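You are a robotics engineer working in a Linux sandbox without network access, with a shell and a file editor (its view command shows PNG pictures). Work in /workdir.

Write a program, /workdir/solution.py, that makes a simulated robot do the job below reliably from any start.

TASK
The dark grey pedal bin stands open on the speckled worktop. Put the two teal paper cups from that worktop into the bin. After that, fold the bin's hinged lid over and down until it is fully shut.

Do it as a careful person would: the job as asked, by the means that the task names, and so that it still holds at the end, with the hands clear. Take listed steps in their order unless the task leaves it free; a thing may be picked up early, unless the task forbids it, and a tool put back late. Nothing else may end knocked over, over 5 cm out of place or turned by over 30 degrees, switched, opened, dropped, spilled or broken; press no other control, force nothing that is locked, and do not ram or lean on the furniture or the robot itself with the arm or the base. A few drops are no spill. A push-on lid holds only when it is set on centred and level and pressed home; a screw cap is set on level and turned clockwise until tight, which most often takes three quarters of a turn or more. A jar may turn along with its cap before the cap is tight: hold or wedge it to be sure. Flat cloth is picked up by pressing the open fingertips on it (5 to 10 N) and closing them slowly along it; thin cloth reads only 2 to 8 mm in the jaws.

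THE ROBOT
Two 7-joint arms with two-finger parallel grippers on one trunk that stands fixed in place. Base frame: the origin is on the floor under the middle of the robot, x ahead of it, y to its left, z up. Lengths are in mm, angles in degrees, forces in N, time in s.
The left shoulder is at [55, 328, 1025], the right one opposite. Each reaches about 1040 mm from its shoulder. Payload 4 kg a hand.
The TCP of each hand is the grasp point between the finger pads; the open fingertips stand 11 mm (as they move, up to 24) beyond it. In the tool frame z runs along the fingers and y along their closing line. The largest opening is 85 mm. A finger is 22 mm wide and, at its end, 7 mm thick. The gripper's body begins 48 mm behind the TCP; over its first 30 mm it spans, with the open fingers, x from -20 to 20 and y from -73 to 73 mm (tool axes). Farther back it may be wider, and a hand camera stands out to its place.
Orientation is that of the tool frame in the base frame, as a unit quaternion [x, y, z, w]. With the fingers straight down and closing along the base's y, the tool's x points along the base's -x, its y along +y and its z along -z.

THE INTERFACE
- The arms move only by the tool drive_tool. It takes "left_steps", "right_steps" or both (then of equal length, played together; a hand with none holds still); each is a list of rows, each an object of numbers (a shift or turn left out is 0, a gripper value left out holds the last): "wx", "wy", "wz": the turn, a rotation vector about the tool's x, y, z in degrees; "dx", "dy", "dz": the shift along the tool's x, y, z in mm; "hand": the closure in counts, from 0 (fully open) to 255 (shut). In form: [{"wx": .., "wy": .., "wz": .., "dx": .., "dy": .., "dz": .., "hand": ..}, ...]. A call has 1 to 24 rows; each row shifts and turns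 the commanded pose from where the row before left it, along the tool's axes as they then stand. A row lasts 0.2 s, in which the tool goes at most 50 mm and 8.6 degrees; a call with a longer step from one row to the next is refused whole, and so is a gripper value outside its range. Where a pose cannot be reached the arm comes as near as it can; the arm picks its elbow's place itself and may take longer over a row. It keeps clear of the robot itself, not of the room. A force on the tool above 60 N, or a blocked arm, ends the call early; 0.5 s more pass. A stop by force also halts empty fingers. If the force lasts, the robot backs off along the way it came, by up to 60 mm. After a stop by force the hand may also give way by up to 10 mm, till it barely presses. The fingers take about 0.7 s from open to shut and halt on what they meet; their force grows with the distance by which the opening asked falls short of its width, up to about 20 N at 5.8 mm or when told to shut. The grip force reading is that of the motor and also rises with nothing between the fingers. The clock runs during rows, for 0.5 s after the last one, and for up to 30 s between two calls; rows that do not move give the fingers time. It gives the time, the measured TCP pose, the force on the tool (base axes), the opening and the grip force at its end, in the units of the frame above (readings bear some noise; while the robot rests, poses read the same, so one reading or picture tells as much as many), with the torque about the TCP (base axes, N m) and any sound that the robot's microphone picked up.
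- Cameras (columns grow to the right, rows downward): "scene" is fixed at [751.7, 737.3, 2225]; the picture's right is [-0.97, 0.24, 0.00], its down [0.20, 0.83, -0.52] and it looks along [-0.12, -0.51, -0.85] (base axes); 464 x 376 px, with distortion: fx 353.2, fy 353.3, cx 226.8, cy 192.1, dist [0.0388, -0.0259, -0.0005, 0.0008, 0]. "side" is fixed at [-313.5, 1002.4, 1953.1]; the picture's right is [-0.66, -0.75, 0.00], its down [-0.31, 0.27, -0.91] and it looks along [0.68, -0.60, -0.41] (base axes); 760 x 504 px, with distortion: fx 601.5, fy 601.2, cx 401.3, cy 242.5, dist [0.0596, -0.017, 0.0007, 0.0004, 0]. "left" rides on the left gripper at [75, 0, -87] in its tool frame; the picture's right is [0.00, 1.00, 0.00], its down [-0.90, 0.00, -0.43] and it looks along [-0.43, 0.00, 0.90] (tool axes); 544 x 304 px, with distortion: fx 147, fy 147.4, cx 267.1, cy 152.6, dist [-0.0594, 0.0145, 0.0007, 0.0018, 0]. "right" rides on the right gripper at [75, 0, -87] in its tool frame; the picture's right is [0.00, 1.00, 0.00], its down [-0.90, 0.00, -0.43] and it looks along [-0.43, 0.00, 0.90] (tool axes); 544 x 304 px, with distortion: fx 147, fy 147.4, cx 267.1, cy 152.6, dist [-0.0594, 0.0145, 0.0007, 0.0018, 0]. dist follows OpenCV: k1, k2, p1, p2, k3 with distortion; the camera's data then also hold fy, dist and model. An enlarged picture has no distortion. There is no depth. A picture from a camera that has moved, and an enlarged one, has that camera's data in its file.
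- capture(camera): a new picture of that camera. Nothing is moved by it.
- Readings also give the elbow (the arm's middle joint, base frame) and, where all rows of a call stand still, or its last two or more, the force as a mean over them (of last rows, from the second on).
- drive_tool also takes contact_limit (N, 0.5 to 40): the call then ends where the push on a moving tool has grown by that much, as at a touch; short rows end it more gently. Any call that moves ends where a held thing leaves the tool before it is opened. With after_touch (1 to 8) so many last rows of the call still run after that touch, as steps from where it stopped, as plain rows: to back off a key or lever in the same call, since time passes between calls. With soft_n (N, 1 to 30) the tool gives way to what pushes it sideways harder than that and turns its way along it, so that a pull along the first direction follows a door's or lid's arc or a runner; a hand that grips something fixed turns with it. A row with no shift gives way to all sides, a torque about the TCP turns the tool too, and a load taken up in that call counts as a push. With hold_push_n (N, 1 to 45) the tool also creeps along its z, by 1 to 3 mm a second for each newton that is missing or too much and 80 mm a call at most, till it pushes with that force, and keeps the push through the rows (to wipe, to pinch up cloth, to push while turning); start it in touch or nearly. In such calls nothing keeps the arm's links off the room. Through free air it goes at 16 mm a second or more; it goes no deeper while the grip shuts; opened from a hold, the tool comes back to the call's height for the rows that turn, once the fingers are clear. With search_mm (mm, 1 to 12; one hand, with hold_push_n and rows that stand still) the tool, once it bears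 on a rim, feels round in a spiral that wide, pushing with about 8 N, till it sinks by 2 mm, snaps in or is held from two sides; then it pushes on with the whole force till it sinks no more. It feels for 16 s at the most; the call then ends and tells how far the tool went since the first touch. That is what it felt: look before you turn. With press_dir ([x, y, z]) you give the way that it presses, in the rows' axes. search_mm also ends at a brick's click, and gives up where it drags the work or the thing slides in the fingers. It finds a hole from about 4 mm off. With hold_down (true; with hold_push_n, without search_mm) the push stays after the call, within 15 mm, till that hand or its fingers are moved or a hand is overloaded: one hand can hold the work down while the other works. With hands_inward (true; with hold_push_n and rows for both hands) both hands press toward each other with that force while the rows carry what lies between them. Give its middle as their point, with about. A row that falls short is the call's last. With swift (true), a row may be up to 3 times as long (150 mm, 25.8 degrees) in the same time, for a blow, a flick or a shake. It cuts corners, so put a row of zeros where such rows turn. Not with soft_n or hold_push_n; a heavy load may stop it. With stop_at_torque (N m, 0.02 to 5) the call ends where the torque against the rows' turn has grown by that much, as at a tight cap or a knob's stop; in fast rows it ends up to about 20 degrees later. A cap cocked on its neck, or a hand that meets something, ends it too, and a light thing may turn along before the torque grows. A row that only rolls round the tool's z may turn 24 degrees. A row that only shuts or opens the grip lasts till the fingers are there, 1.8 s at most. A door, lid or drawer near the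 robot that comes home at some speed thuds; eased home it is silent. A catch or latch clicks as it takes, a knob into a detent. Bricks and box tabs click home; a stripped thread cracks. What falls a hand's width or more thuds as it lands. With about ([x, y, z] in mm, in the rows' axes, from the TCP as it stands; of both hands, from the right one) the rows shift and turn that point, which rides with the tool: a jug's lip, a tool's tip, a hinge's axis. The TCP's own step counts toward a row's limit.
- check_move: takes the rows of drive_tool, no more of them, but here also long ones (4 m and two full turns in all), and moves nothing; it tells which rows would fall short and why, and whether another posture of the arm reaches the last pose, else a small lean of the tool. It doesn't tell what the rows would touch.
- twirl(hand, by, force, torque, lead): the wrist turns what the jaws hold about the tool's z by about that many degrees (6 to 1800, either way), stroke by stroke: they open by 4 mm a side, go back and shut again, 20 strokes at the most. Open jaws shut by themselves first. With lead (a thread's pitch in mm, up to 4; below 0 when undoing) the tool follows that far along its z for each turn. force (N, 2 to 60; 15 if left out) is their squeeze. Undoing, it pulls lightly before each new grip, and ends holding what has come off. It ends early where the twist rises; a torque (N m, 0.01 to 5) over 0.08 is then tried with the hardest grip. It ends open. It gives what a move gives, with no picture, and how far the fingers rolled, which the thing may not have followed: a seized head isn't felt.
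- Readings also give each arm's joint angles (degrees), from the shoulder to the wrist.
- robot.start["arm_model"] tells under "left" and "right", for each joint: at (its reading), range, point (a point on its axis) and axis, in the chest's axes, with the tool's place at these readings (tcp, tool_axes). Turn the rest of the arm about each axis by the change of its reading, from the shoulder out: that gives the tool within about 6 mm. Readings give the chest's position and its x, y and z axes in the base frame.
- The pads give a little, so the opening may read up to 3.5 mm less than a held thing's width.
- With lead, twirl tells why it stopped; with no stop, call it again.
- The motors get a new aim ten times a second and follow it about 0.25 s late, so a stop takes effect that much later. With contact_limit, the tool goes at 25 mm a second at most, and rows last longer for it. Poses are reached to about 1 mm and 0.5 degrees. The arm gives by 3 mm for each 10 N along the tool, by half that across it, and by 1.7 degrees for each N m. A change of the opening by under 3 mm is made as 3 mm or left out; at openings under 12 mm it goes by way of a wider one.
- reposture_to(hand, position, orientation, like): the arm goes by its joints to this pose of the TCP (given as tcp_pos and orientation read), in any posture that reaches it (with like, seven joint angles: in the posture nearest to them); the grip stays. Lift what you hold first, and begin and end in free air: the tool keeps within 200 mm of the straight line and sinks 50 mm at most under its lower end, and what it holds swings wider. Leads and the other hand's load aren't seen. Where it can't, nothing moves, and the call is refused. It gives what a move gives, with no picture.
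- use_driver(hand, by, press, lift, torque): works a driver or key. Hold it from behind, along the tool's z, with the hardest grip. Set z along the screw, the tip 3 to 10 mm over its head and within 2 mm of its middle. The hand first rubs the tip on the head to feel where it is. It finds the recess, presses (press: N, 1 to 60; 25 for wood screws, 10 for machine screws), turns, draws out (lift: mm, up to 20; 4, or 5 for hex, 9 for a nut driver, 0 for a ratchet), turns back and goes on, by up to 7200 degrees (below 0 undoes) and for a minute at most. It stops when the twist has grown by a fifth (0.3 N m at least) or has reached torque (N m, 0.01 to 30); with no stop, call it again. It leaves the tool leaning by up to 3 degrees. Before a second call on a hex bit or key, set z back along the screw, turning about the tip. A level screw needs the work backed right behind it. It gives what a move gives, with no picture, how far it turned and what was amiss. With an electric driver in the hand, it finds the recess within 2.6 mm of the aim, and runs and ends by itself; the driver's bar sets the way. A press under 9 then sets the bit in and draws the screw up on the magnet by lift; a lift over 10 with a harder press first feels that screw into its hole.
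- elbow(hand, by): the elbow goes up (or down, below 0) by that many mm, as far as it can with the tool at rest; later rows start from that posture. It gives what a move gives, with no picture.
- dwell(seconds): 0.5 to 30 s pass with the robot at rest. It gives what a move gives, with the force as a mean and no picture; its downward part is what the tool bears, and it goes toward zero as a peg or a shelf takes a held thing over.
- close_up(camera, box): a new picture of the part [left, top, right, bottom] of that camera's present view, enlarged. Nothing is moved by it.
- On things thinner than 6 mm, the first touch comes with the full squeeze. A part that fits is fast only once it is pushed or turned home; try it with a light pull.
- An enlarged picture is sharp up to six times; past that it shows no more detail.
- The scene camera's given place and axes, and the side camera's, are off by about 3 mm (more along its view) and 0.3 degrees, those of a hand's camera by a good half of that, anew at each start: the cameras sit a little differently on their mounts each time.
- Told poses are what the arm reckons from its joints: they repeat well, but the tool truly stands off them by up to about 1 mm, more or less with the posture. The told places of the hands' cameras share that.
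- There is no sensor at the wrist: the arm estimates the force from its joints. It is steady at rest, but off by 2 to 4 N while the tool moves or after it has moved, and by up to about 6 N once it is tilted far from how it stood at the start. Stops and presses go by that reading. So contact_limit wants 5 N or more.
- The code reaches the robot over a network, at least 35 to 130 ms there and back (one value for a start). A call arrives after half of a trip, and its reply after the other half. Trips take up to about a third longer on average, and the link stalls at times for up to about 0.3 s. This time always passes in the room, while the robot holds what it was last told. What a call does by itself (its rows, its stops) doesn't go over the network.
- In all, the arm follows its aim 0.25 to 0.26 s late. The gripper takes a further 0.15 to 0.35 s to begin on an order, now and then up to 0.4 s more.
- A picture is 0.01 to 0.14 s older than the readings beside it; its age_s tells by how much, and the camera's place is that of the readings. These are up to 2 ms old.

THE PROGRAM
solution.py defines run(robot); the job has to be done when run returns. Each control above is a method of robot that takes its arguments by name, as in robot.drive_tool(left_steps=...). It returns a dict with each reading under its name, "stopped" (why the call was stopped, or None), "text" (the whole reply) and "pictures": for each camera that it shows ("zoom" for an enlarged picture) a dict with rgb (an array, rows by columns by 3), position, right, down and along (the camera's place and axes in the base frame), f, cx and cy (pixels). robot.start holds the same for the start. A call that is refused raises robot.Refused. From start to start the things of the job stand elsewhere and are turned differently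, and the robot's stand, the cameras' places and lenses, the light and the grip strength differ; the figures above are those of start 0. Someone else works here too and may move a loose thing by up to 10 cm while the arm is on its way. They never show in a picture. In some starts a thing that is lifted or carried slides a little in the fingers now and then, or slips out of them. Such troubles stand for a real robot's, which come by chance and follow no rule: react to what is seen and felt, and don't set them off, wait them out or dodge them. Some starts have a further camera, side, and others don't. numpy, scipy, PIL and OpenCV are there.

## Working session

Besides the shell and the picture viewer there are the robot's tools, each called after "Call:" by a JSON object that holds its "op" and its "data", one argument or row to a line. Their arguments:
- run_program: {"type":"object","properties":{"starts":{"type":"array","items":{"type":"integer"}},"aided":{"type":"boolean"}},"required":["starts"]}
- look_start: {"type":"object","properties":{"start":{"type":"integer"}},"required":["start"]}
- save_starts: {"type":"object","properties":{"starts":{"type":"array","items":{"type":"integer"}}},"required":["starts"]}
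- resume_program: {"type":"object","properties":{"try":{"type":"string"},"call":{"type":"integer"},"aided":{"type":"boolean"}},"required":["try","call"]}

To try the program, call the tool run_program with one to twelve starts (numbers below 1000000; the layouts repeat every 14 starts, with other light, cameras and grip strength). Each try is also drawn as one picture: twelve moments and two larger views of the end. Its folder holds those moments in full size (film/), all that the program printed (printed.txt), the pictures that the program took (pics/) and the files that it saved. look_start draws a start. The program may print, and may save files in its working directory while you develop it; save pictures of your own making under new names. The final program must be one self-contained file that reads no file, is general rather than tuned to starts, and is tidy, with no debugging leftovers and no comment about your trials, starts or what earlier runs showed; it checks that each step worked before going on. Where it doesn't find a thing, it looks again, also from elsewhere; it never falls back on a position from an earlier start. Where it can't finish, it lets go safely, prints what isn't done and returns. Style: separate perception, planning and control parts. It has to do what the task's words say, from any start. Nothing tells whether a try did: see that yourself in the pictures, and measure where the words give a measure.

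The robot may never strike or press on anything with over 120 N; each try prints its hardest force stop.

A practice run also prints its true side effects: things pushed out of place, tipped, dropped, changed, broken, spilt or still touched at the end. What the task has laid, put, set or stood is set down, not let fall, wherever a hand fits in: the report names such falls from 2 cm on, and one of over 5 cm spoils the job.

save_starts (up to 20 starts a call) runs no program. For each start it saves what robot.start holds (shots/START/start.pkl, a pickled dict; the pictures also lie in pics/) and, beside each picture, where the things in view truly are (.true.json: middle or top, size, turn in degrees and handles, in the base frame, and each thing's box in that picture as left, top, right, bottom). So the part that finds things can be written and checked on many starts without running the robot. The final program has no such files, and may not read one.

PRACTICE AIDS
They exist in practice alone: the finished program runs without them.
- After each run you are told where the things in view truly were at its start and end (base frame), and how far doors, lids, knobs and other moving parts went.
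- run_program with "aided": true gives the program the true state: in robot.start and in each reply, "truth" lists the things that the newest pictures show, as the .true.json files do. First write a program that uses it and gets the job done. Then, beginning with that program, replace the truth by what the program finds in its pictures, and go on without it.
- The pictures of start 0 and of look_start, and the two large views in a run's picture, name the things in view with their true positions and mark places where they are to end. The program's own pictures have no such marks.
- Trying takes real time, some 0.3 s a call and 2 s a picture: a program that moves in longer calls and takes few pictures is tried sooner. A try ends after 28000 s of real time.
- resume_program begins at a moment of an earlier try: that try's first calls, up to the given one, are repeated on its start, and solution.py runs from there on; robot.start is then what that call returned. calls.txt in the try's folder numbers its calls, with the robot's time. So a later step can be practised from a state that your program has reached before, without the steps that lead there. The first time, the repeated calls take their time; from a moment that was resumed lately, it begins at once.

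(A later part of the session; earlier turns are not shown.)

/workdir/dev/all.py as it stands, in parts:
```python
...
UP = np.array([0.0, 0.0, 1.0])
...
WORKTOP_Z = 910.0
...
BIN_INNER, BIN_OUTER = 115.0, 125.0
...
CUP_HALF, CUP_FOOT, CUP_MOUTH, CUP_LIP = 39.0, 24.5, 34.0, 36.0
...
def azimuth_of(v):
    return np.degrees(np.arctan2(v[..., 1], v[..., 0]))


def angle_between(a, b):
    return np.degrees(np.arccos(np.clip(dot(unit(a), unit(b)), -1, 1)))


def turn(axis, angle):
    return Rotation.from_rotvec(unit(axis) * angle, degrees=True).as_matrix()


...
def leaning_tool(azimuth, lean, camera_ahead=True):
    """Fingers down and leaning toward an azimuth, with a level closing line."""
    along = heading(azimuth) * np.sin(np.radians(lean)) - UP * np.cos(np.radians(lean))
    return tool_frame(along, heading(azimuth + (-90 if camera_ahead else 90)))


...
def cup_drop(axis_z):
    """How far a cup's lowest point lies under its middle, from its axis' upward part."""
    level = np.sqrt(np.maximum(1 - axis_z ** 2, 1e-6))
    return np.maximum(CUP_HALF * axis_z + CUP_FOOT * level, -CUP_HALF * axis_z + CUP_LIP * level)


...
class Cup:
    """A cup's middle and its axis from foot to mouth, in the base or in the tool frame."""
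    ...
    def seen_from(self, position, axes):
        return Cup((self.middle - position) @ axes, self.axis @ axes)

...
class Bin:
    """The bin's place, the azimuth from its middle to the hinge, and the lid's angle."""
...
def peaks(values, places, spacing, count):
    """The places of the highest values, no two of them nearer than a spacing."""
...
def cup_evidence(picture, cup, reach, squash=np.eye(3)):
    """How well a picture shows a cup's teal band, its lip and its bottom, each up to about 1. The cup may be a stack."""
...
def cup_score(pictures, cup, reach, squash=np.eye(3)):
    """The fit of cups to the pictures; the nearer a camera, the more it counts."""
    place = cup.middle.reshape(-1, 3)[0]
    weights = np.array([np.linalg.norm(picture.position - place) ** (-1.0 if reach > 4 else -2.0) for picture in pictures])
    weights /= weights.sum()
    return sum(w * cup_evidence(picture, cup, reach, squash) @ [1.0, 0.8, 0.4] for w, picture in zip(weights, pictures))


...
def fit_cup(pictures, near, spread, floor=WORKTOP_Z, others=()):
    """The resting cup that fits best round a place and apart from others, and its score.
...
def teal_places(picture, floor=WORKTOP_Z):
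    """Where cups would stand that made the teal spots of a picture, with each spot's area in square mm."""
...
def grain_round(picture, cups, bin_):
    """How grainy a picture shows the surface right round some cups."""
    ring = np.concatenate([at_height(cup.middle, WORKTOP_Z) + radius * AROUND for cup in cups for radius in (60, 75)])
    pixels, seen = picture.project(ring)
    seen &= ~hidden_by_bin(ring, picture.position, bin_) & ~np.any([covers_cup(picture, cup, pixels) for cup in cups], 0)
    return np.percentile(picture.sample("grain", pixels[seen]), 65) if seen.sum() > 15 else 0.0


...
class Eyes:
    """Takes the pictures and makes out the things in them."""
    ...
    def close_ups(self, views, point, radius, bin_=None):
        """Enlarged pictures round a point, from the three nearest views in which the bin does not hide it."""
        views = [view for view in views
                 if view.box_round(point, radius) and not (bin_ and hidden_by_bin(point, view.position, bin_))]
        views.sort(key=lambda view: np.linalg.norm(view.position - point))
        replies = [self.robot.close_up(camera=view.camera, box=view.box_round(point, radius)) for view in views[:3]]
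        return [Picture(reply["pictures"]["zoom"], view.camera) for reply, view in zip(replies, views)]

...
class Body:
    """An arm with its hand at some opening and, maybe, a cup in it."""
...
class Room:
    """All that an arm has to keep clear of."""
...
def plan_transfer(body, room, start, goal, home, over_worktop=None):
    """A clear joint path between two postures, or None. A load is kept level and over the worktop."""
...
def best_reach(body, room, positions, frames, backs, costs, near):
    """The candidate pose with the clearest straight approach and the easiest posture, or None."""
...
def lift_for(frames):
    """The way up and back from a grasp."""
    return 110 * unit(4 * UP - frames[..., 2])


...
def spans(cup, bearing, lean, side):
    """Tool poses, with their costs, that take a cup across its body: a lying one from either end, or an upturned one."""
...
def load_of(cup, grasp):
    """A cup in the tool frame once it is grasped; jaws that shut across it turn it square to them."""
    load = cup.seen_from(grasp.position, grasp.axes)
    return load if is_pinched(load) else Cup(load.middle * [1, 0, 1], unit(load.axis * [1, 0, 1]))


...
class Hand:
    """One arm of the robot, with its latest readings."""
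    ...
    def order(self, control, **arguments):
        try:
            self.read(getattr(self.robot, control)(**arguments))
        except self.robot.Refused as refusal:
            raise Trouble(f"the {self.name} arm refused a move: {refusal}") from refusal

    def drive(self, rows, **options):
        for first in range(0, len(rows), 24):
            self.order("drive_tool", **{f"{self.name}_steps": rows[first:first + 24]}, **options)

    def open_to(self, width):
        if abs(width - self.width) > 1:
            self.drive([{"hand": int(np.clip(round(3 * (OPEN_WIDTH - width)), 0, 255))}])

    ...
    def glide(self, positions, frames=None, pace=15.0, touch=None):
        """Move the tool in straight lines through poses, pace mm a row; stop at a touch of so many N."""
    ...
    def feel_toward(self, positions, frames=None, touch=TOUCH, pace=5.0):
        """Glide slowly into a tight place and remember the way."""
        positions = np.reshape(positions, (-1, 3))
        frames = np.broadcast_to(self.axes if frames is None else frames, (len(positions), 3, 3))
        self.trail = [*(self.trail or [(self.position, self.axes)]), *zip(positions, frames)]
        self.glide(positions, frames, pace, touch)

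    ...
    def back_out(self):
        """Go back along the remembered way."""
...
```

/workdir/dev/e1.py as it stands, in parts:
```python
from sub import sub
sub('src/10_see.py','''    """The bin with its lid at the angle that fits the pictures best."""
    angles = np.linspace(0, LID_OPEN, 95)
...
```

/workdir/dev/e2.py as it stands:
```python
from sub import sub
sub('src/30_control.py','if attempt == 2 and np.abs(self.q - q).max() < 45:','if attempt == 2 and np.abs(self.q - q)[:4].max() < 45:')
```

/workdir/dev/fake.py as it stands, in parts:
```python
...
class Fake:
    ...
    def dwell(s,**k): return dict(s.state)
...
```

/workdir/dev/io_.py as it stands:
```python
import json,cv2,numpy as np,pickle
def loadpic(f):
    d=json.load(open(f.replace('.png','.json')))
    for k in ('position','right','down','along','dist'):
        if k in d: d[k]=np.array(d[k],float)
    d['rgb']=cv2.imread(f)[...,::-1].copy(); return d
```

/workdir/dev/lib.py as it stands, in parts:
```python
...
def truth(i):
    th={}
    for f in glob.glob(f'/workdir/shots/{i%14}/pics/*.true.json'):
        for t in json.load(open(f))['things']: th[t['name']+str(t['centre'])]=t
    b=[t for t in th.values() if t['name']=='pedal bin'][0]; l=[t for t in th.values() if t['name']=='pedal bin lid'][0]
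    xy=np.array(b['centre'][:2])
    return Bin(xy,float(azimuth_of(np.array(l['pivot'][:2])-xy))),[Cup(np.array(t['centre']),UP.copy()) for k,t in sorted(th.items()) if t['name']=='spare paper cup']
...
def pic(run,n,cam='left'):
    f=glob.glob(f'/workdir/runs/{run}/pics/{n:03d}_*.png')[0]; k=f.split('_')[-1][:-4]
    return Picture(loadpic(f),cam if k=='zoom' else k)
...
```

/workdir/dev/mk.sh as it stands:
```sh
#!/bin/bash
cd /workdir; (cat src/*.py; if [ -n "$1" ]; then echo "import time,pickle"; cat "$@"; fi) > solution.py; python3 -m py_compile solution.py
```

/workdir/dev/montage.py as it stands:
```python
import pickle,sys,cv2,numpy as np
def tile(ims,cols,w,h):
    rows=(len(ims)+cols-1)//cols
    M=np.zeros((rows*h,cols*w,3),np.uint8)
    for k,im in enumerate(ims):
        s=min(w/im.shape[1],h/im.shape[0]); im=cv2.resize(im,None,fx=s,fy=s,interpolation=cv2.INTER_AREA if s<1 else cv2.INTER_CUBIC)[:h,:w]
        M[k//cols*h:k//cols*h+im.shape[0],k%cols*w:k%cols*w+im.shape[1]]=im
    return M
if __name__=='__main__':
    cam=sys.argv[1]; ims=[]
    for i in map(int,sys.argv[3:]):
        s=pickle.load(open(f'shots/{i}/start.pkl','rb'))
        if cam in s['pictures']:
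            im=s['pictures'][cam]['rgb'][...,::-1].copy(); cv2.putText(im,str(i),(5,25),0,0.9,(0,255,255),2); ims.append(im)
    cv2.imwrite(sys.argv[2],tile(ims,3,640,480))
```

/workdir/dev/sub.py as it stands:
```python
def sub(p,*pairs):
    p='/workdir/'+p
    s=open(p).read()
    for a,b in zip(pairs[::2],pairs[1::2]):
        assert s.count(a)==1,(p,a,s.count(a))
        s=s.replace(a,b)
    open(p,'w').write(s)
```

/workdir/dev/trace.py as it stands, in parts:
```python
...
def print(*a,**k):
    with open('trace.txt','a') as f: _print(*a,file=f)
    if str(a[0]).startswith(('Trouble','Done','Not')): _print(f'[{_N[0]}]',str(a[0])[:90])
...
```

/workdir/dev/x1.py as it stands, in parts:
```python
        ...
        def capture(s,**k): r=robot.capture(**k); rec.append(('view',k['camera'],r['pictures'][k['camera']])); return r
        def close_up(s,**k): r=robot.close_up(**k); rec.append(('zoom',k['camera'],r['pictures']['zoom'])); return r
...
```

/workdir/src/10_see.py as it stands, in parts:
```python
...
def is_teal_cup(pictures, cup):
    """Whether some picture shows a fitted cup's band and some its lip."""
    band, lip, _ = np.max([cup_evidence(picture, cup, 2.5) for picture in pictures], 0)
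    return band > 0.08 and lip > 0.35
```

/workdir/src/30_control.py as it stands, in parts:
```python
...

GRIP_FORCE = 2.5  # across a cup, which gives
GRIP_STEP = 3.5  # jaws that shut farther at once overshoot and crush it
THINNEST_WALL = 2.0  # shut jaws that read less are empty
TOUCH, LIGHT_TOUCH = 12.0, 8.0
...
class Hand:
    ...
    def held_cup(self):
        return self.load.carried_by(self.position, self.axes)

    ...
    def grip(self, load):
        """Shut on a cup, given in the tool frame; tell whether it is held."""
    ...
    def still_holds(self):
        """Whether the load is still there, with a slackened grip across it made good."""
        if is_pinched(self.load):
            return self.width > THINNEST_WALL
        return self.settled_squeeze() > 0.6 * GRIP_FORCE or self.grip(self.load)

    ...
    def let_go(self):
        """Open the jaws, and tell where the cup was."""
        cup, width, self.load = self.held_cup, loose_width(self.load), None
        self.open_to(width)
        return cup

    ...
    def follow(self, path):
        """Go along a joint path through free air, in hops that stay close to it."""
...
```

View /workdir/dev/m.png

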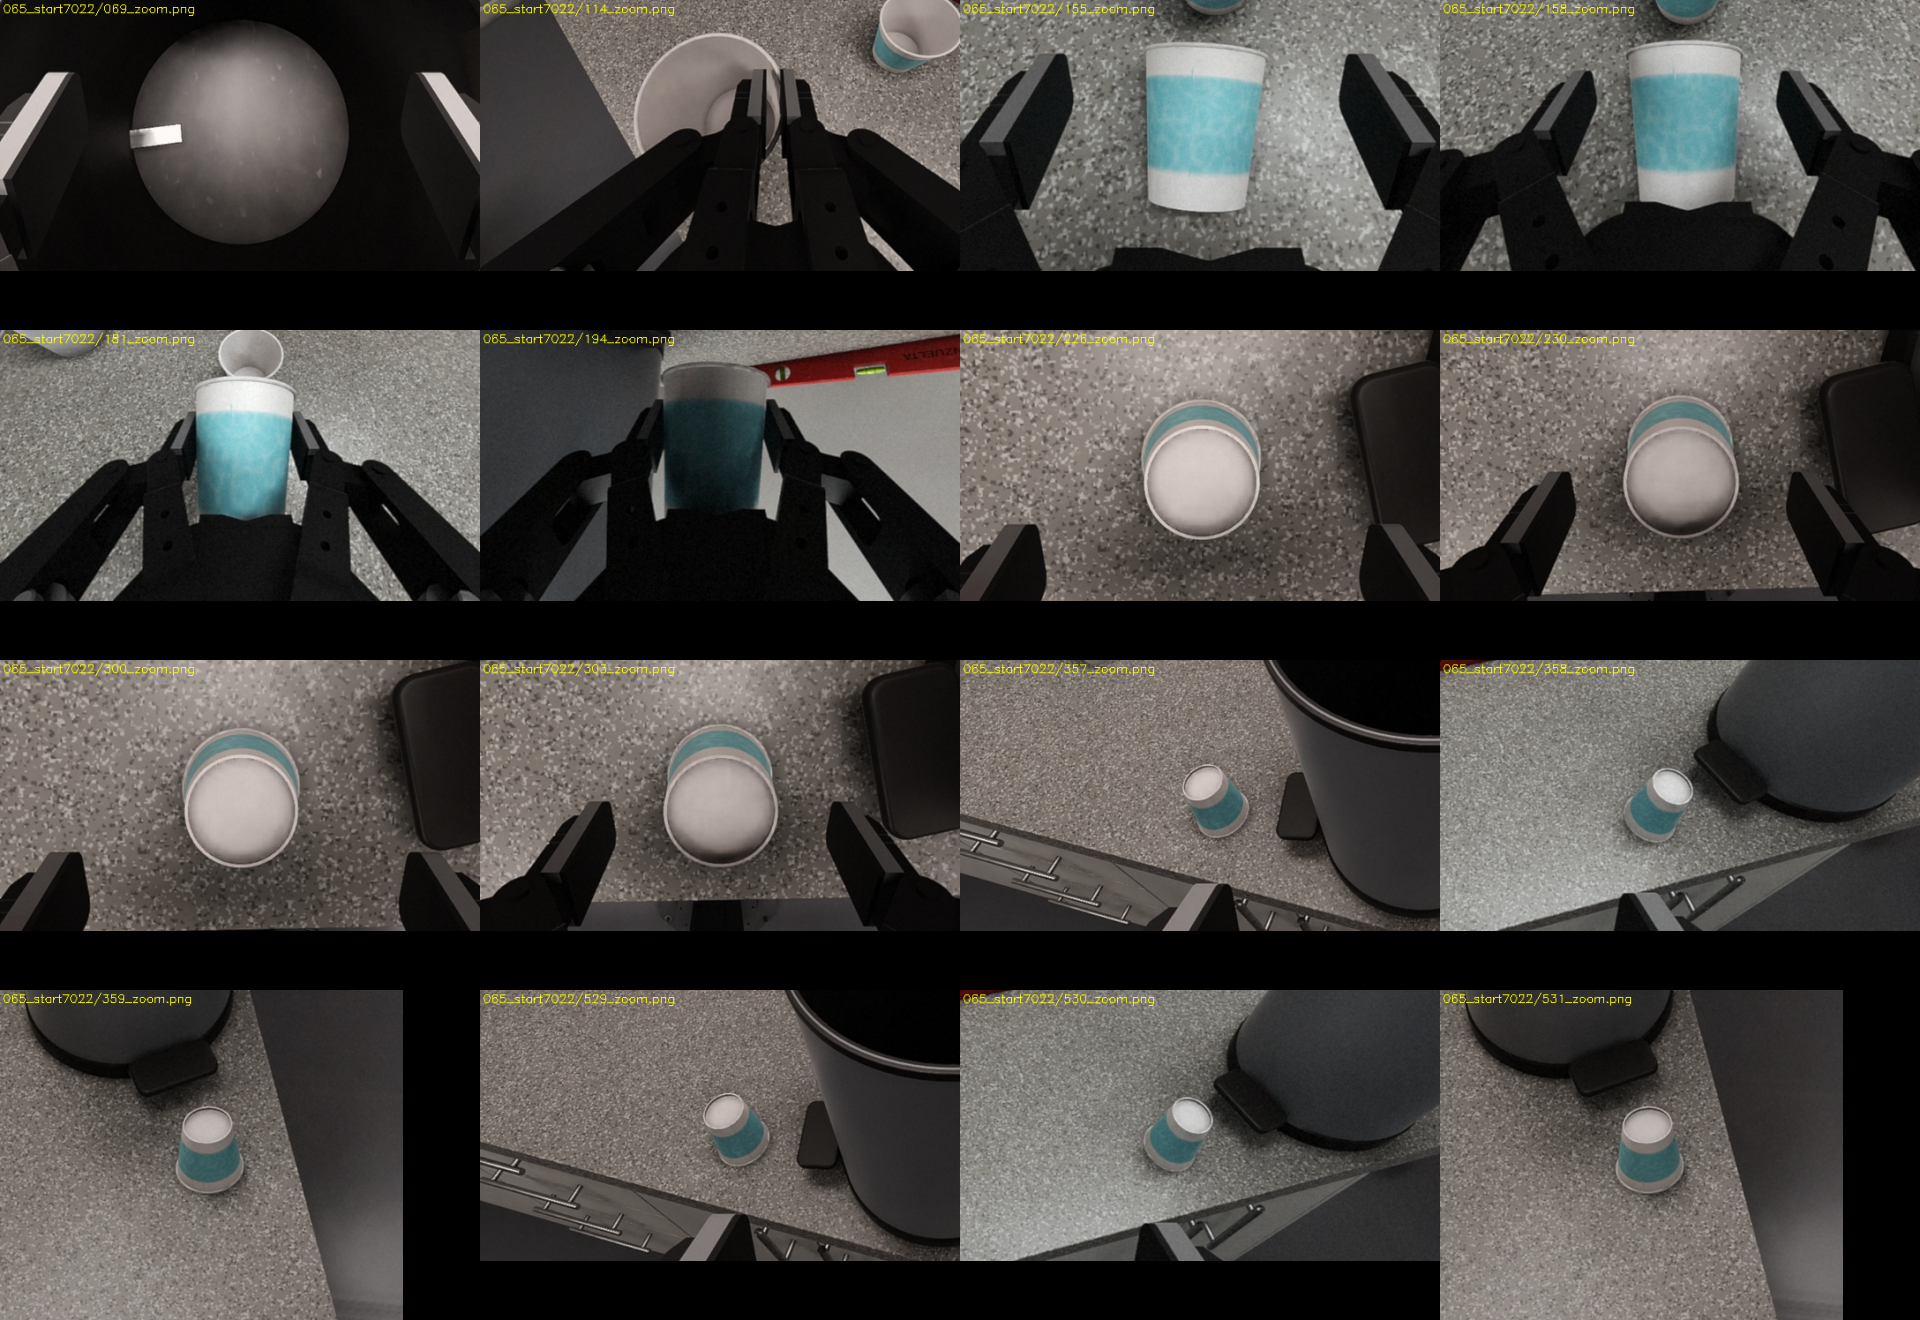

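```bash
cd /workdir/dev; cat > t_up.py <<'E'
from lib import *
run='065_start7022'
b=truth(7022)[0]
for v,z in ((204,208),(278,282),(353,357),(525,529),(543,547)):
    views=[pic(run,v+k) for k in range(4)]
    spots=[s for view in views for s in teal_places(view) if np.linalg.norm(s[0][:2]-b.xy)>BIN_OUTER+10]
    support=[sum(min(a,1500) for o,a in spots if np.linalg.norm(o-p)<50) for p,_ in spots]
    places=peaks(support,np.array([p for p,_ in spots]),55,5)
    place=min(places,key=lambda p:np.linalg.norm(p[:2]-[620,-18]))
    zooms=[pic(run,z+k) for k in range(3)]
    cup,score=fit_cup(zooms,place,32)
    true=Cup(np.array([620,-18,949.]),-UP)
    print(v,[p[:2].round().tolist() for p in places],cup.middle,cup.axis,round(score,2),'true',round(cup_score(zooms,true,2.5),2),
      np.round([cup_evidence(p,cup,2.5) for p in zooms],2).tolist(),[round(float(grain_round(p,[cup],b)),3) for p in zooms])
E
PYTHONPATH=.:$PYTHONPATH python3 t_up.py; cat probe.py; cat topple.py
```

```text
204 [[637.0, -18.0], [840.0, 304.0], [281.0, -600.0]] [637.1 -17.9 949. ] [ 0. -0. -1.] 0.94 true -0.12 [[0.59, 0.37, 0.67], [0.37, 0.27, 0.72], [0.04, 0.12, 0.59]] [0.046, 0.038, 0.044]
278 [[621.0, -17.0], [838.0, 304.0], [280.0, -601.0]] [621.2 -17.5 949. ] [ 0. -0. -1.] 0.99 true 1.0 [[0.61, 0.38, 0.69], [0.39, 0.32, 0.73], [0.07, 0.17, 0.58]] [0.045, 0.036, 0.043]
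353 [[621.0, -20.0], [838.0, 304.0], [280.0, -599.0]] [620.1 -18.4 949. ] [ 0. -0. -1.] 0.9 true 0.9 [[0.57, 0.31, 0.52], [0.43, 0.26, 0.71], [-0.02, 0.13, 0.69]] [0.045, 0.037, 0.042]
525 [[621.0, -21.0], [280.0, -599.0]] [619.7 -18.7 949. ] [ 0. -0. -1.] 0.92 true 0.9 [[0.55, 0.29, 0.51], [0.48, 0.26, 0.72], [0.01, 0.16, 0.7]] [0.045, 0.037, 0.043]
543 [[621.0, -22.0], [280.0, -599.0]] [619.3 -19.  949. ] [ 0. -0. -1.] 0.86 true 0.84 [[0.48, 0.28, 0.39], [0.51, 0.32, 0.71], [0.04, 0.15, 0.67]] [0.046, 0.039, 0.044]
np.set_printoptions(precision=1,suppress=True,linewidth=170)
TESTS=[((50,1),(640,60,(30,45,60))),((0,1),(640,60,(215,205,195,225,235))),((20,-1),None),((35,-1),None),((50,-1),None),((60,-1),None)]
def run(robot):
    last={}; log=[]
    class R:
        start=robot.start; Refused=robot.Refused
        def __getattr__(s,n):
            def f(**k):
                r=getattr(robot,n)(**k)
                if 'right_tcp_pos' in r:
                    last.update(r)
                    if n=='drive_tool' and 'hand' in k['right_steps'][0] or n=='dwell': log.append(f"{r['right_gripper_width']}/{r['right_grasp_force']}"+'!'*bool(r['stopped']))
                return r
            return f
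    r=R(); h=Hand(r,'right'); eyes=Eyes.__new__(Eyes); eyes.robot=r; eyes.cameras=['right']
    h.glide(h.position+90*UP)
    near=np.array([802,162,940.]); room=Room(Bin(np.array([671,-275.]),-78))
    for way,twist in TESTS:
        try:
            r.capture(camera='scene'); r.dwell(seconds=0.5)
            t=min([t for t in last['truth'] if 'cup' in t['name']],key=lambda t:t['centre'][1]<-200); near=np.array(t['centre'])
            if t['tilt']<60 or t['tilt']>120: print('not lying',t); return
            cup=resting_cups(np.array([*near[:2],t['yaw']+90]),CUP_LEAN,WORKTOP_Z) if way!=TESTS[0][0] else None
            z=eyes.close_ups(eyes.views(),near,90); cup,s=fit_cup(z,near,16); print(way,t['centre'],t['yaw'],'fit',round(s,2),round(azimuth_of(cup.axis)))
            g=plan_grasp(h.arm,room,cup,h.q,[way])
            if g is None: print('no grasp'); continue
            load=load_of(cup,g)
            h.follow(plan_transfer(h.body,room,h.q,g.hover,h.q))
            h.feel_toward(g.position+0.4*g.back,g.axes)
            seen,s=fit_cup(eyes.close_ups(eyes.views(),cup.middle,70),cup.middle,16)
            axes=turn(UP,azimuth_of(seen.axis)-azimuth_of(cup.axis))@g.axes
            h.feel_toward(seen.middle-axes@load.middle,axes)
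            log.clear(); h.load=load; print(h.grip(load),' '.join(log[-10:]))
            r.close_up(camera='right',box=[170,70,370,280])
            if not twist:
                p=h.position; h.glide(p+25*UP,pace=6); print('  lifted',h.still_holds(),h.width,h.squeeze,[(t['centre'],t['tilt']) for t in last['truth'] if 'cup' in t['name']][:1]); h.glide(p,pace=6)
            if twist:
                h.back_out()
                put=None
                for az in twist[2]:
                    c=resting_cups(np.array([*twist[:2],az]),CUP_LEAN,WORKTOP_Z+2); A=turn(UP,az-azimuth_of(h.held_cup.axis))@axes
                    put=put or best_reach(h.body,room,(c.middle-A@load.middle)[None],A[None],lift_for(A[None]),0,h.q)
                h.follow(plan_transfer(h.body,room,h.q,put.hover,h.q,lambda p:100+0*p[...,0])); h.set_down(put.position,put.axes)
            h.let_go(); h.back_out()
        except Trouble as t:
            print(t); h.load=None; h.open_to(85); h.back_out()
# experiment: tip one cup over on purpose, then let the job recover it
class TJob(Job):
    target=None
    def fetch(s):
        cup=min(s.cups,key=lambda c:np.linalg.norm(c.middle[:2]-s.target)-300*(not c.standing))
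        others=[o for o in s.cups if o is not cup]
        rooms={n:s.room(h,others) for n,h in s.hands.items()}
        s.route=s.planner().route(cup,rooms,{n:h.q for n,h in s.hands.items()},s.worktop,s.relays<2)
        if not s.route: raise Trouble('no cup can be reached')
        s.pick(s.hands[s.route.grasp.arm.name],cup,s.route.grasp)
    def put_on_worktop(s,h):
        super().put_on_worktop(h); s.target=s.cups[-1].middle[:2]; print('put',_c(s.cups[-1]))
def run(robot):
    job=TJob(_Counter(robot)); job.survey()
    rng=np.random.default_rng(int(abs(job.bin.xy.sum()*1000)))
    job.target=job.cups[rng.integers(len(job.cups))].middle[:2]
    for _ in range(3):
        try: job.fetch(); break
        except Trouble as t: print('Trouble (before):',t); job.recover(); job.survey()
    hand=[h for h in job.hands.values() if h.load is not None][0]
    cup=hand.held_cup
    p0,A0,q0=hand.position,hand.axes,hand.q
    room=job.room(hand); hand.trail=[]
    for k in range(300):
        R=turn(UP,rng.uniform(-90,90))@turn(heading(rng.uniform(0,360)),85); A=R@hand.axes; p=cup.middle-rng.uniform(0,50)*UP-A@hand.load.middle
        qs,ok=hand.arm.postures(p,A)
        qs=[q for q,o in zip(qs,ok) if o and hand.arm.strain(q).max()<8 and room.clearance(hand.body,q)>25]
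        if qs:
            q=min(qs,key=lambda q:np.abs(q-hand.q).sum())
            path=plan_transfer(hand.body,job.air(hand),hand.q,q,job.homes[hand.name],job.worktop.inset)
            if path is not None: break
    try:
        hand.follow(path); c=hand.let_go(); job.target=c.middle[:2]; print('let go',_c(c)); hand.glide(p+45*c.axis,A,pace=12)
    except Trouble as t: print('Trouble (tipping):',t); job.recover()
    print('tipped at',job.target)
    troubled,troubles=False,0
    while not job.binned and troubles<4 and job.relays<5:
        try:
            job.recover() if troubled else job.step(); troubled=False
        except Trouble as t:
            print(f'Trouble: {t}.'); troubled,troubles=True,troubles+1
    print('Done' if job.binned else 'Not done','real',round(time.time()-_T0))
```

```bash
cd /workdir; cat > dev/nop.py <<'E'

def run(robot):
    r=robot.dwell(seconds=0.5)
    print({k:r[k] for k in r if 'width' in k or 'grasp' in k}, [(t['centre'],t.get('tilt')) for t in r.get('truth',[]) if 'cup' in t['name']])
E
dev/mk.sh dev/nop.py
```

```text
(no output)
```

Call:
{"op": "resume_program", "data": {
  "try": "065_start7022",
  "call": 200,
  "aided": true
}}

```text
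start 7022: the program ran to its end; ended at 312 s after 1 calls; force stops 0; side effects: none; picture: runs/066_start7022/film.png
truly, at the start (base frame, mm): spare paper cup middle [838.0, 302.0, 949.0], turned -82.0 degrees; pedal bin middle [671.0, -275.0, 1082.0], turned -168.0 degrees; spare paper cup middle [665.0, 345.0, 949.0], turned 158.0 degrees; pedal bin lid middle [702.0, -420.0, 1384.0], turned to 94.0 degrees (shut 0.0, open 94.0); pedal middle [640.0, -128.0, 949.0], turned to -0.0 degrees (shut 0.0, open 6.0)
truly, at the end (base frame, mm): spare paper cup middle [838.0, 302.0, 949.0], turned -82.0 degrees; pedal bin middle [671.0, -275.0, 1082.0], turned -168.0 degrees; spare paper cup middle [637.0, -18.0, 949.0], turned 153.0 degrees; pedal bin lid middle [702.0, -420.0, 1384.0], turned to 94.0 degrees (shut 0.0, open 94.0); pedal middle [640.0, -128.0, 949.0], turned to -0.0 degrees (shut 0.0, open 6.0); spirit level middle [958.0, 117.0, 936.0], turned -90.0 degrees
truly, parts that move: pedal bin lid turns from 0 (shut) to 94 (open) degrees: 94 at the start, 94 to 94 on the way, 94 at the end; pedal turns from 0 (shut) to 6 (open) degrees: -0 at the start, -0 to -0 on the way, -0 at the end; top right studio unit drawer slides from 0 (shut) to 475 (open) mm: 0 at the start, 0 to 0 on the way, 0 at the end; second right studio unit drawer slides from 0 (shut) to 475 (open) mm: 0 at the start, 0 to 0 on the way, 0 at the end; left studio unit cupboard door turns from 0 (shut) to 94 (open) degrees: 0 at the start, 0 to 0 on the way, 0 at the end
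{'left_gripper_width': 85.2, 'left_grasp_force': 0.0, 'right_gripper_width': 85.2, 'right_grasp_force': 0.2} [([838.0, 302.0, 949.0], 0), ([637.0, -18.0, 949.0], 180)]
```

```bash
cd /workdir; cat > dev/probe2.py <<'E'
np.set_printoptions(precision=1,suppress=True,linewidth=170)
def run(robot):
    last={}
    class R:
        start=robot.start; Refused=robot.Refused
        def __getattr__(s,n):
            def f(**k):
                r=getattr(robot,n)(**k)
                if 'right_tcp_pos' in r: last.update(r)
                return r
            return f
    r=R(); h=Hand(r,'right')
    cup=Cup(np.array([637.1,-17.9,949]),-UP)
    print('lean',angle_between(h.axes[:,2],-UP),h.position,h.axes[:,1])
    h.feel_toward(cup.middle+(CUP_HALF-18)*UP)
    for w in np.arange(81.7,42,-3.5):
        with contextlib.suppress(Stopped): h.open_to(w)
        a=(h.width,h.squeeze)
        h.order('dwell',seconds=0.5)
        if w<66:
            r.close_up(camera='right',box=[170,70,370,280]); f=last['right_ft_force']; h.order('dwell',seconds=0.5)
            print(round(w,1),a,(h.width,h.squeeze),f,h.position,[(t['centre'],t.get('tilt')) for t in last['truth'] if 'cup' in t['name'] and t['centre'][1]<100])
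E
dev/mk.sh dev/probe2.py
```

```text
(no output)
```

Call:
{"op": "resume_program", "data": {
  "try": "065_start7022",
  "call": 200,
  "aided": true
}}

```text
start 7022: the program ran to its end; ended at 351 s after 39 calls; force stops 0; side effects: spare cup broken; spare cup is still touched; picture: runs/067_start7022/film.png
truly, at the start (base frame, mm): spare paper cup middle [838.0, 302.0, 949.0], turned -82.0 degrees; pedal bin middle [671.0, -275.0, 1082.0], turned -168.0 degrees; spare paper cup middle [665.0, 345.0, 949.0], turned 158.0 degrees; pedal bin lid middle [702.0, -420.0, 1384.0], turned to 94.0 degrees (shut 0.0, open 94.0); pedal middle [640.0, -128.0, 949.0], turned to -0.0 degrees (shut 0.0, open 6.0)
truly, at the end (base frame, mm): spare paper cup middle [838.0, 302.0, 949.0], turned -82.0 degrees; pedal bin middle [671.0, -275.0, 1082.0], turned -168.0 degrees; spare paper cup middle [639.0, -18.0, 949.0], turned 154.0 degrees; pedal bin lid middle [702.0, -420.0, 1384.0], turned to 94.0 degrees (shut 0.0, open 94.0); pedal middle [640.0, -128.0, 949.0], turned to -0.0 degrees (shut 0.0, open 6.0); spirit level middle [958.0, 117.0, 936.0], turned -90.0 degrees
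truly, parts that move: pedal bin lid turns from 0 (shut) to 94 (open) degrees: 94 at the start, 94 to 94 on the way, 94 at the end; pedal turns from 0 (shut) to 6 (open) degrees: -0 at the start, -0 to -0 on the way, -0 at the end
lean 17.943301483061415 [ 635.4  -17.9 1013.3] [-0. -1. -0.]
64.2 (64.5, 0.0) (64.5, 0.2) [0.8, -0.3, -0.9] [637.7 -18.  971.1] [([637.0, -18.0, 949.0], 180)]
60.7 (61.2, 0.1) (61.2, 0.1) [0.8, -0.4, -0.8] [637.7 -18.  971.1] [([637.0, -18.0, 949.0], 180)]
57.2 (57.5, 1.0) (57.5, 0.3) [0.7, -0.4, -0.5] [637.7 -18.  971.1] [([637.0, -18.0, 949.0], 180)]
53.7 (54.8, 1.6) (54.8, 0.9) [0.4, -1.5, -1.1] [637.  -17.8 970.4] [([637.0, -18.0, 950.0], 180)]
50.2 (53.5, 10.3) (51.2, 1.8) [0.0, -1.3, -0.4] [637.  -17.7 970.9] [([638.0, -18.0, 949.0], 180)]
46.7 (56.8, 0.8) (46.8, 0.0) [0.7, -1.1, -0.1] [637.2 -17.5 970.8] [([639.0, -18.0, 949.0], 180)]
43.2 (42.8, 6.1) (42.8, 7.1) [1.4, -1.2, 1.6] [637.3 -17.9 971.2] [([639.0, -18.0, 949.0], 180)]
```

```bash
cd /workdir; cat > dev/probe2.py <<'E'
np.set_printoptions(precision=1,suppress=True,linewidth=170)
def run(robot):
    last={}
    class R:
        start=robot.start; Refused=robot.Refused
        def __getattr__(s,n):
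            def f(**k):
                r=getattr(robot,n)(**k)
                if 'right_tcp_pos' in r: last.update(r)
                return r
            return f
    r=R(); h=Hand(r,'right')
    cup=Cup(np.array([637.1,-17.9,949]),-UP)
    def jaw(w):
        with contextlib.suppress(Stopped): h.drive([{'hand':int(round(3*(85-w)))}])
    for off in (21,12,6,0):
        try: h.feel_toward(cup.middle+off*UP)
        except Trouble as t: print(t)
        log=[]
        for w in np.arange(81.7,67,-3.5): jaw(w)
        for w in np.arange(66,44,-1.0):
            if w<66: jaw(w+4.3)
            jaw(w); a=h.squeeze
            h.order('dwell',seconds=0.5)
            log.append(f'{w:.0f}:{h.width}/{a},{h.squeeze}')
            if h.squeeze>4.5: break
        print(off,h.position,' '.join(log))
        r.close_up(camera='right',box=[170,70,370,280])
        jaw(85)
        r.capture(camera='right'); h.order('dwell',seconds=0.5)
        cup.middle[:2]=[t['centre'] for t in last['truth'] if 'cup' in t['name'] and t['centre'][1]<100][0][:2]
E
dev/mk.sh dev/probe2.py
```

```text
(no output)
```

Call:
{"op": "resume_program", "data": {
  "try": "065_start7022",
  "call": 200,
  "aided": true
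}}

```text
start 7022: the program ran to its end; ended at 626 s after 273 calls; force stops 0; side effects: spare cup broken; picture: runs/068_start7022/film.png
truly, at the start (base frame, mm): spare paper cup middle [838.0, 302.0, 949.0], turned -82.0 degrees; pedal bin middle [671.0, -275.0, 1082.0], turned -168.0 degrees; spare paper cup middle [665.0, 345.0, 949.0], turned 158.0 degrees; pedal bin lid middle [702.0, -420.0, 1384.0], turned to 94.0 degrees (shut 0.0, open 94.0); pedal middle [640.0, -128.0, 949.0], turned to -0.0 degrees (shut 0.0, open 6.0)
truly, at the end (base frame, mm): spare paper cup middle [838.0, 302.0, 949.0], turned -82.0 degrees; pedal bin middle [671.0, -275.0, 1082.0], turned -168.0 degrees; spare paper cup middle [653.0, -18.0, 949.0], turned 154.0 degrees; pedal bin lid middle [702.0, -420.0, 1384.0], turned to 94.0 degrees (shut 0.0, open 94.0); pedal middle [640.0, -128.0, 949.0], turned to -0.0 degrees (shut 0.0, open 6.0); spirit level middle [958.0, 117.0, 936.0], turned -90.0 degrees
truly, parts that move: pedal bin lid turns from 0 (shut) to 94 (open) degrees: 94 at the start, 94 to 94 on the way, 94 at the end; pedal turns from 0 (shut) to 6 (open) degrees: -0 at the start, -0 to -0 on the way, -0 at the end; left studio unit cupboard door turns from 0 (shut) to 94 (open) degrees: 0 at the start, 0 to 0 on the way, 0 at the end
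21 [636.3 -18.1 970.3] 66:65.2/0.1,0.1 65:65.2/0.0,0.1 64:64.5/0.1,0.1 63:63.2/0.1,0.0 62:62.5/0.0,0.2 61:61.2/0.1,0.1 60:60.5/0.1,0.0 59:59.2/0.1,0.0 58:58.5/0.5,0.7 57:55.5/1.0,1.4 56:55.2/1.4,1.1 55:55.5/1.6,0.9 54:51.5/4.4,3.1 53:53.5/0.1,1.6 52:50.5/5.0,4.4 51:51.5/2.0,2.2 50:48.5/4.9,4.3 49:51.5/15.0,0.8 48:46.8/1.7,4.3 47:45.2/1.0,5.2
12 [641.6 -18.5 961.5] 66:65.2/0.1,0.1 65:65.2/0.1,0.0 64:64.0/0.0,0.0 63:63.2/0.1,0.0 62:62.0/0.0,0.0 61:61.2/0.0,0.1 60:60.0/0.1,0.0 59:59.2/0.1,0.0 58:58.0/0.2,0.0 57:57.2/0.0,0.0 56:56.5/0.9,0.4 55:55.5/0.7,0.5 54:53.5/1.4,1.3 53:52.5/3.2,1.4 52:52.5/0.0,1.4 51:50.8/7.6,1.9 50:50.8/13.0,1.7 49:49.2/3.4,2.4 48:47.2/4.1,3.8 47:44.5/0.0,0.0 46:46.8/2.9,2.9 45:44.8/4.8,4.3
6 [647.5 -18.2 954.4] 66:65.2/0.1,0.1 65:65.2/0.2,0.0 64:64.5/0.1,0.0 63:63.2/0.1,0.1 62:62.5/0.0,0.1 61:61.2/0.0,0.2 60:60.5/0.0,0.0 59:59.2/0.0,0.2 58:58.5/0.1,0.0 57:57.2/0.0,0.1 56:56.5/0.0,0.2 55:55.2/0.1,0.1 54:54.5/0.1,0.1 53:53.5/0.1,0.6 52:51.2/1.5,1.1 51:50.8/1.9,1.3 50:50.5/1.7,1.6 49:47.5/4.1,3.2 48:43.5/0.0,0.1 47:45.5/4.6,4.6
0 [649.4 -17.5 948.6] 66:65.2/0.0,0.1 65:65.2/0.0,0.1 64:64.5/0.1,0.0 63:63.2/0.1,0.1 62:62.5/0.0,0.0 61:61.2/0.1,0.1 60:60.5/0.0,0.0 59:59.2/0.1,0.1 58:58.5/0.0,0.1 57:57.2/0.1,0.0 56:56.5/0.0,0.0 55:55.2/0.1,0.1 54:54.8/0.6,0.8 53:54.0/0.0,0.7 52:52.0/1.7,0.5 51:52.0/7.0,0.2 50:53.5/9.6,12.7
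```

```bash
cd /workdir; cat > dev/probe2.py <<'E'
np.set_printoptions(precision=1,suppress=True,linewidth=170)
def run(robot):
    last={}
    class R:
        start=robot.start; Refused=robot.Refused
        def __getattr__(s,n):
            def f(**k):
                r=getattr(robot,n)(**k)
                if 'right_tcp_pos' in r: last.update(r)
                return r
            return f
    r=R(); h=Hand(r,'right'); room=Room(Bin(np.array([671,-275.]),-78))
    def where():
        r.capture(camera='scene'); h.order('dwell',seconds=0.5)
        t=min([t for t in last['truth'] if 'cup' in t['name']],key=lambda t:t['centre'][1]); return np.array(t['centre']),t['tilt']
    def jaw(w):
        with contextlib.suppress(Stopped): h.drive([{'hand':int(round(3*(85-w)))}])
    h.glide(h.position+60*UP)
    for lean,off,end in ((18,21,55),(5,21,55),(30,21,55),(40,21,55),(18,16,56),(5,16,56),(30,16,56),(40,12,56),(18,12,57)):
        try:
            c,tilt=where()
            if tilt<170: print('fell',c,tilt); return
            A=leaning_tool(22,lean); p=c+off*UP
            h.glide(p+lift_for(A),A); h.feel_toward(p,A)
            log=[]
            for w in end+3.5*np.arange(7,-1,-1):
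                jaw(w); a=h.squeeze
                if w<66: h.order('dwell',seconds=0.5); log.append(f'{w:.1f}:{h.width}/{a},{h.squeeze}')
            h.glide(p+30*UP,pace=6); f=[]
            for _ in range(4): h.order('dwell',seconds=0.5); f.append(h.squeeze)
            c2,t2=where()
            print(lean,off,' '.join(log),'lifted',h.width,f,c2-c,t2)
            h.glide(p,pace=4); jaw(85); h.back_out()
        except Trouble as t:
            print(lean,off,' '.join(log),str(t)[-90:]); jaw(85); h.back_out()
E
dev/mk.sh dev/probe2.py; cd dev; sed -n '/^# clearance/,$p' t_lid2.py > t_clear.py; sed -i '1i from lib import *' t_clear.py; PYTHONPATH=.:$PYTHONPATH python3 t_clear.py
```

```text
1 0  -8: w54   4.1 |   0: w56   4.3 |   8: w58   4.4 |  16: w60   1.8 |  24: w62   3.9
1 20  -8: w54  10.1 |   0: w56  10.1 |   8: w58  10.1 |  16: w60  10.2 |  24: w67  12.9
1 30  -8: w55   7.7 |   0: w57   7.3 |   8: w59   7.4 |  16: w61   7.5 |  24: w67  10.5
1 40  -8: w55   5.6 |   0: w57   5.7 |   8: w59   5.8 |  16: w61   5.8 |  24: w67   8.2
1 50  -8: w56   4.6 |   0: w58   4.8 |   8: w60   4.9 |  16: w62   4.8 |  24: w67   6.4
1 60  -8: w57   4.2 |   0: w59   3.7 |   8: w60   3.2 |  16: w62   2.9 |  24: w67   3.7
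-1 0  -8: w54   4.1 |   0: w56   4.3 |   8: w58   4.4 |  16: w60   1.8 |  24: w62   3.9
-1 20  -8: w54  -1.2 |   0: w56  -1.2 |   8: w58  -2.1 |  16: w60  -2.0 |  24: w66   4.6
-1 30  -8: w54  -2.7 |   0: w57  -5.3 |   8: w59  -4.6 |  16: w60  -3.1 |  24: w67   3.8
-1 40  -8: w55 -10.1 |   0: w57  -8.4 |   8: w59  -5.4 |  16: w65  -0.8 |  24: w67   3.9
-1 50  -8: w56 -13.1 |   0: w58  -9.5 |   8: w60  -5.5 |  16: w67  -0.8 |  24: w67   5.0
-1 60  -8: w56 -14.5 |   0: w58 -10.5 |   8: w60  -6.1 |  16: w62  -4.0 |  24: w67   8.7
```

Call:
{"op": "resume_program", "data": {
  "try": "065_start7022",
  "call": 200,
  "aided": true
}}

```text
start 7022: the program ran to its end; ended at 618 s after 223 calls; force stops 0; side effects: none; picture: runs/069_start7022/film.png
truly, at the start (base frame, mm): spare paper cup middle [838.0, 302.0, 949.0], turned -82.0 degrees; pedal bin middle [671.0, -275.0, 1082.0], turned -168.0 degrees; spare paper cup middle [665.0, 345.0, 949.0], turned 158.0 degrees; pedal bin lid middle [702.0, -420.0, 1384.0], turned to 94.0 degrees (shut 0.0, open 94.0); pedal middle [640.0, -128.0, 949.0], turned to -0.0 degrees (shut 0.0, open 6.0)
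truly, at the end (base frame, mm): spare paper cup middle [838.0, 302.0, 949.0], turned -82.0 degrees; pedal bin middle [671.0, -275.0, 1082.0], turned -168.0 degrees; spare paper cup middle [643.0, -17.0, 949.0], turned 151.0 degrees; pedal bin lid middle [702.0, -420.0, 1384.0], turned to 94.0 degrees (shut 0.0, open 94.0); pedal middle [640.0, -128.0, 949.0], turned to -0.0 degrees (shut 0.0, open 6.0); spirit level middle [958.0, 117.0, 936.0], turned -90.0 degrees
truly, parts that move: pedal bin lid turns from 0 (shut) to 94 (open) degrees: 94 at the start, 94 to 94 on the way, 94 at the end; pedal turns from 0 (shut) to 6 (open) degrees: -0 at the start, -0 to -0 on the way, -0 at the end
18 21 65.5:66.5/0.1,0.0 62.0:62.5/0.1,0.0 58.5:58.5/0.3,0.9 55.0:53.5/3.4,2.4 lifted 53.2 [2.1, 2.5, 1.9, 1.4] [ 0.  0. 28.] 180
5 21 65.5:66.0/0.1,0.0 62.0:62.0/0.0,0.1 58.5:58.8/2.0,2.0 55.0:56.5/18.5,1.9 w 1 (right hand): the held thing left the tool; the commanded pose is now the measured one
30 21 65.5:66.0/0.0,0.1 62.0:62.0/0.0,0.0 58.5:58.5/0.8,0.4 55.0:54.0/2.2,1.7 lifted 54.0 [1.8, 1.6, 1.6, 2.0] [-1. -1. 29.] 180
40 21 65.5:66.5/0.0,0.1 62.0:62.5/0.0,0.0 58.5:58.8/0.5,0.7 55.0:55.5/1.4,1.4 lifted 55.5 [1.2, 0.6, 0.9, 0.9] [ 2.  0. 32.] 180
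18 16 63.0:63.2/0.0,0.1 59.5:60.5/0.2,0.0 56.0:55.5/0.0,2.1 lifted 55.5 [1.5, 1.0, 1.0, 1.5] [ 0.  0. 30.] 180
5 16 63.0:63.2/0.0,0.0 59.5:60.5/0.0,0.0 56.0:54.8/3.6,2.1 lifted 54.8 [1.4, 1.4, 2.4, 2.2] [-1.  0. 29.] 180
30 16 63.0:63.2/0.0,0.0 59.5:60.5/0.1,0.1 56.0:55.5/6.1,1.4 lifted 55.5 [1.1, 1.9, 1.4, 1.1] [ 2.  1. 31.] 180
40 12 63.0:63.2/0.1,0.0 59.5:60.8/0.3,0.5 56.0:56.5/0.1,0.0 lifted 57.2 [0.9, 0.6, 1.3, 0.9] [ 5.  2. 30.] 180
18 12 64.0:64.0/0.0,0.1 60.5:61.2/0.1,0.1 57.0:56.8/2.2,1.8 lifted 56.5 [1.7, 1.2, 0.9, 1.5] [ 1.  0. 28.] 180
```

```bash
cd /workdir/dev; cp -r ../src src_046; cat > e6.py <<'E'
from sub import sub
sub('src/30_control.py',
'''GRIP_FORCE = 2.5  # across a cup, which gives
GRIP_STEP = 3.5  # jaws that shut farther at once overshoot and crush it
''','''GRIP_FORCE = 0.8  # across a cup, which gives by a few mm and then crushes
GRIP_STEP = 10 / 3  # about the least by which the jaws move
''',
'''> 0.6 * GRIP_FORCE or''','''> 0.5 * GRIP_FORCE or''')
sub('src/10_see.py',
'''    """Whether some picture shows a fitted cup's band and some its lip."""
    band, lip, _ = np.max([cup_evidence(picture, cup, 2.5) for picture in pictures], 0)
    return band > 0.08 and lip > 0.35''',
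'''    """Whether some picture shows a fitted cup's band and some its lip or its bottom."""
    band, lip, bottom = np.max([cup_evidence(picture, cup, 2.5) for picture in pictures], 0)
    return band > 0.08 and (lip > 0.35 or bottom > 0.4 and not cup.standing)''')
E
PYTHONPATH=.:$PYTHONPATH python3 e6.py; cd ..; cat > dev/probe2.py <<'E'
np.set_printoptions(precision=1,suppress=True,linewidth=170)
def run(robot):
    last={}; log=[]
    class R:
        start=robot.start; Refused=robot.Refused
        def __getattr__(s,n):
            def f(**k):
                r=getattr(robot,n)(**k)
                if 'right_tcp_pos' in r:
                    last.update(r)
                    if n=='drive_tool' and 'hand' in k['right_steps'][0] or n=='dwell': log.append(f"{r['right_gripper_width']}/{r['right_grasp_force']}"+'!'*bool(r['stopped']))
                return r
            return f
    r=R(); h=Hand(r,'right'); room=Room(Bin(np.array([671,-275.]),-78))
    eyes=Eyes.__new__(Eyes); eyes.robot=r; eyes.cameras=['right']
    def where():
        r.capture(camera='scene'); h.order('dwell',seconds=0.5)
        t=min([t for t in last['truth'] if 'cup' in t['name']],key=lambda t:t['centre'][1]); return np.array(t['centre']),t['tilt']
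    h.glide(h.position+60*UP)
    c,_=where(); A=leaning_tool(25,LEAN0); p=c+21*UP
    h.glide(p+lift_for(A),A); h.feel_toward(p,A); h.load=Cup(c,-UP).seen_from(p,A); print(h.grip(h.load),log[-4:]); h.trail=[]
    h.glide(p+40*UP); A=leaning_tool(30,abs(LEAN1)) if LEAN1>0 else leaning_tool(210,-LEAN1,False)
    m=np.array([680,70,WORKTOP_Z+90]); h.glide(m-A@h.load.middle,A); h.glide(h.position+UP*(WORKTOP_Z+3+cup_drop(h.held_cup.axis[2])-h.held_cup.middle[2]))
    h.let_go(); h.glide(h.position+110*UP)
    for lean,side,off in TESTS:
        try:
            near,tilt=where()
            if not 60<tilt<120: print('not lying',near,tilt); return
            cup,s=fit_cup(eyes.close_ups(eyes.views(),near,90),near,16)
            opts=[(p+(off-8)*cup.axis,A,k) for p,A,k in spans(cup,0,lean,side)]
            P,F,K=map(np.array,zip(*opts)); g=best_reach(Body(h.arm),room,P,F,lift_for(F),K,h.q)
            if g is None: print(lean,side,off,'no grasp',near,round(azimuth_of(cup.axis))); continue
            load=load_of(cup,g)
            h.follow(plan_transfer(h.body,room,h.q,g.hover,h.q)); h.feel_toward(g.position+0.4*g.back,g.axes)
            seen,s=fit_cup(eyes.close_ups(eyes.views(),cup.middle,70),cup.middle,16)
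            axes=turn(UP,azimuth_of(seen.axis)-azimuth_of(cup.axis))@g.axes
            h.feel_toward(seen.middle-axes@load.middle,axes)
            log.clear(); h.load=load; ok=h.grip(load); txt=' '.join(log[-6:])
            p=h.position; h.glide(p+40*UP,pace=9); log.clear(); st=h.still_holds(); c2,t2=where()
            r.close_up(camera='right',box=[170,70,370,280])
            print(lean,side,off,round(azimuth_of(cup.axis)),ok,txt,'| lifted',st,' '.join(log),c2-near,t2)
            h.glide(p,pace=6); h.let_go(); h.back_out()
        except Trouble as t:
            print(lean,side,off,log[-6:],str(t)[-90:]); h.load=None; h.open_to(85); h.back_out()
LEAN0,LEAN1=50,-15
TESTS=[(l,-1,o) for l in (5,20,35,50) for o in (8,16,24)]
E
dev/mk.sh dev/probe2.py
```

```text
(no output)
```

Call:
{"op": "resume_program", "data": {
  "try": "065_start7022",
  "call": 200,
  "aided": true
}}

```text
start 7022: the program crashed; ended at 347 s after 25 calls; force stops 0; side effects: spare paper cup was let fall 5 cm into its place; picture: runs/070_start7022/film.png
truly, at the start (base frame, mm): spare paper cup middle [838.0, 302.0, 949.0], turned -82.0 degrees; pedal bin middle [671.0, -275.0, 1082.0], turned -168.0 degrees; spare paper cup middle [665.0, 345.0, 949.0], turned 158.0 degrees; pedal bin lid middle [702.0, -420.0, 1384.0], turned to 94.0 degrees (shut 0.0, open 94.0); pedal middle [640.0, -128.0, 949.0], turned to -0.0 degrees (shut 0.0, open 6.0)
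truly, at the end (base frame, mm): spare paper cup middle [838.0, 302.0, 949.0], turned -82.0 degrees; pedal bin middle [671.0, -275.0, 1082.0], turned -168.0 degrees; spare paper cup middle [663.0, 36.0, 962.0], turned 149.0 degrees; pedal bin lid middle [702.0, -420.0, 1384.0], turned to 94.0 degrees (shut 0.0, open 94.0); pedal middle [640.0, -128.0, 949.0], turned to -0.0 degrees (shut 0.0, open 6.0); spirit level middle [958.0, 117.0, 936.0], turned -90.0 degrees
truly, parts that move: pedal bin lid turns from 0 (shut) to 94 (open) degrees: 94 at the start, 94 to 94 on the way, 94 at the end; pedal turns from 0 (shut) to 6 (open) degrees: -0 at the start, -0 to -0 on the way, -0 at the end
True ['59.2/0.2', '59.2/0.1', '56.0/1.5', '55.5/0.9']
Traceback (most recent call last):
  File "solution.py", line 1790, in run
    m=np.array([680,70,WORKTOP_Z+90]); h.glide(m-A@h.load.middle,A); h.glide(h.position+UP*(WORKTOP_Z+3+cup_drop(h.held_cup.axis[2])-h.held_cup.middle[2]))
                                       ~~~~~~~^^^^^^^^^^^^^^^^^^^^^
  File "solution.py", line 1406, in glide
    raise Trouble(f"the {self.name} hand fell short of its aim")
<run_path>.Trouble: the right hand fell short of its aim
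```

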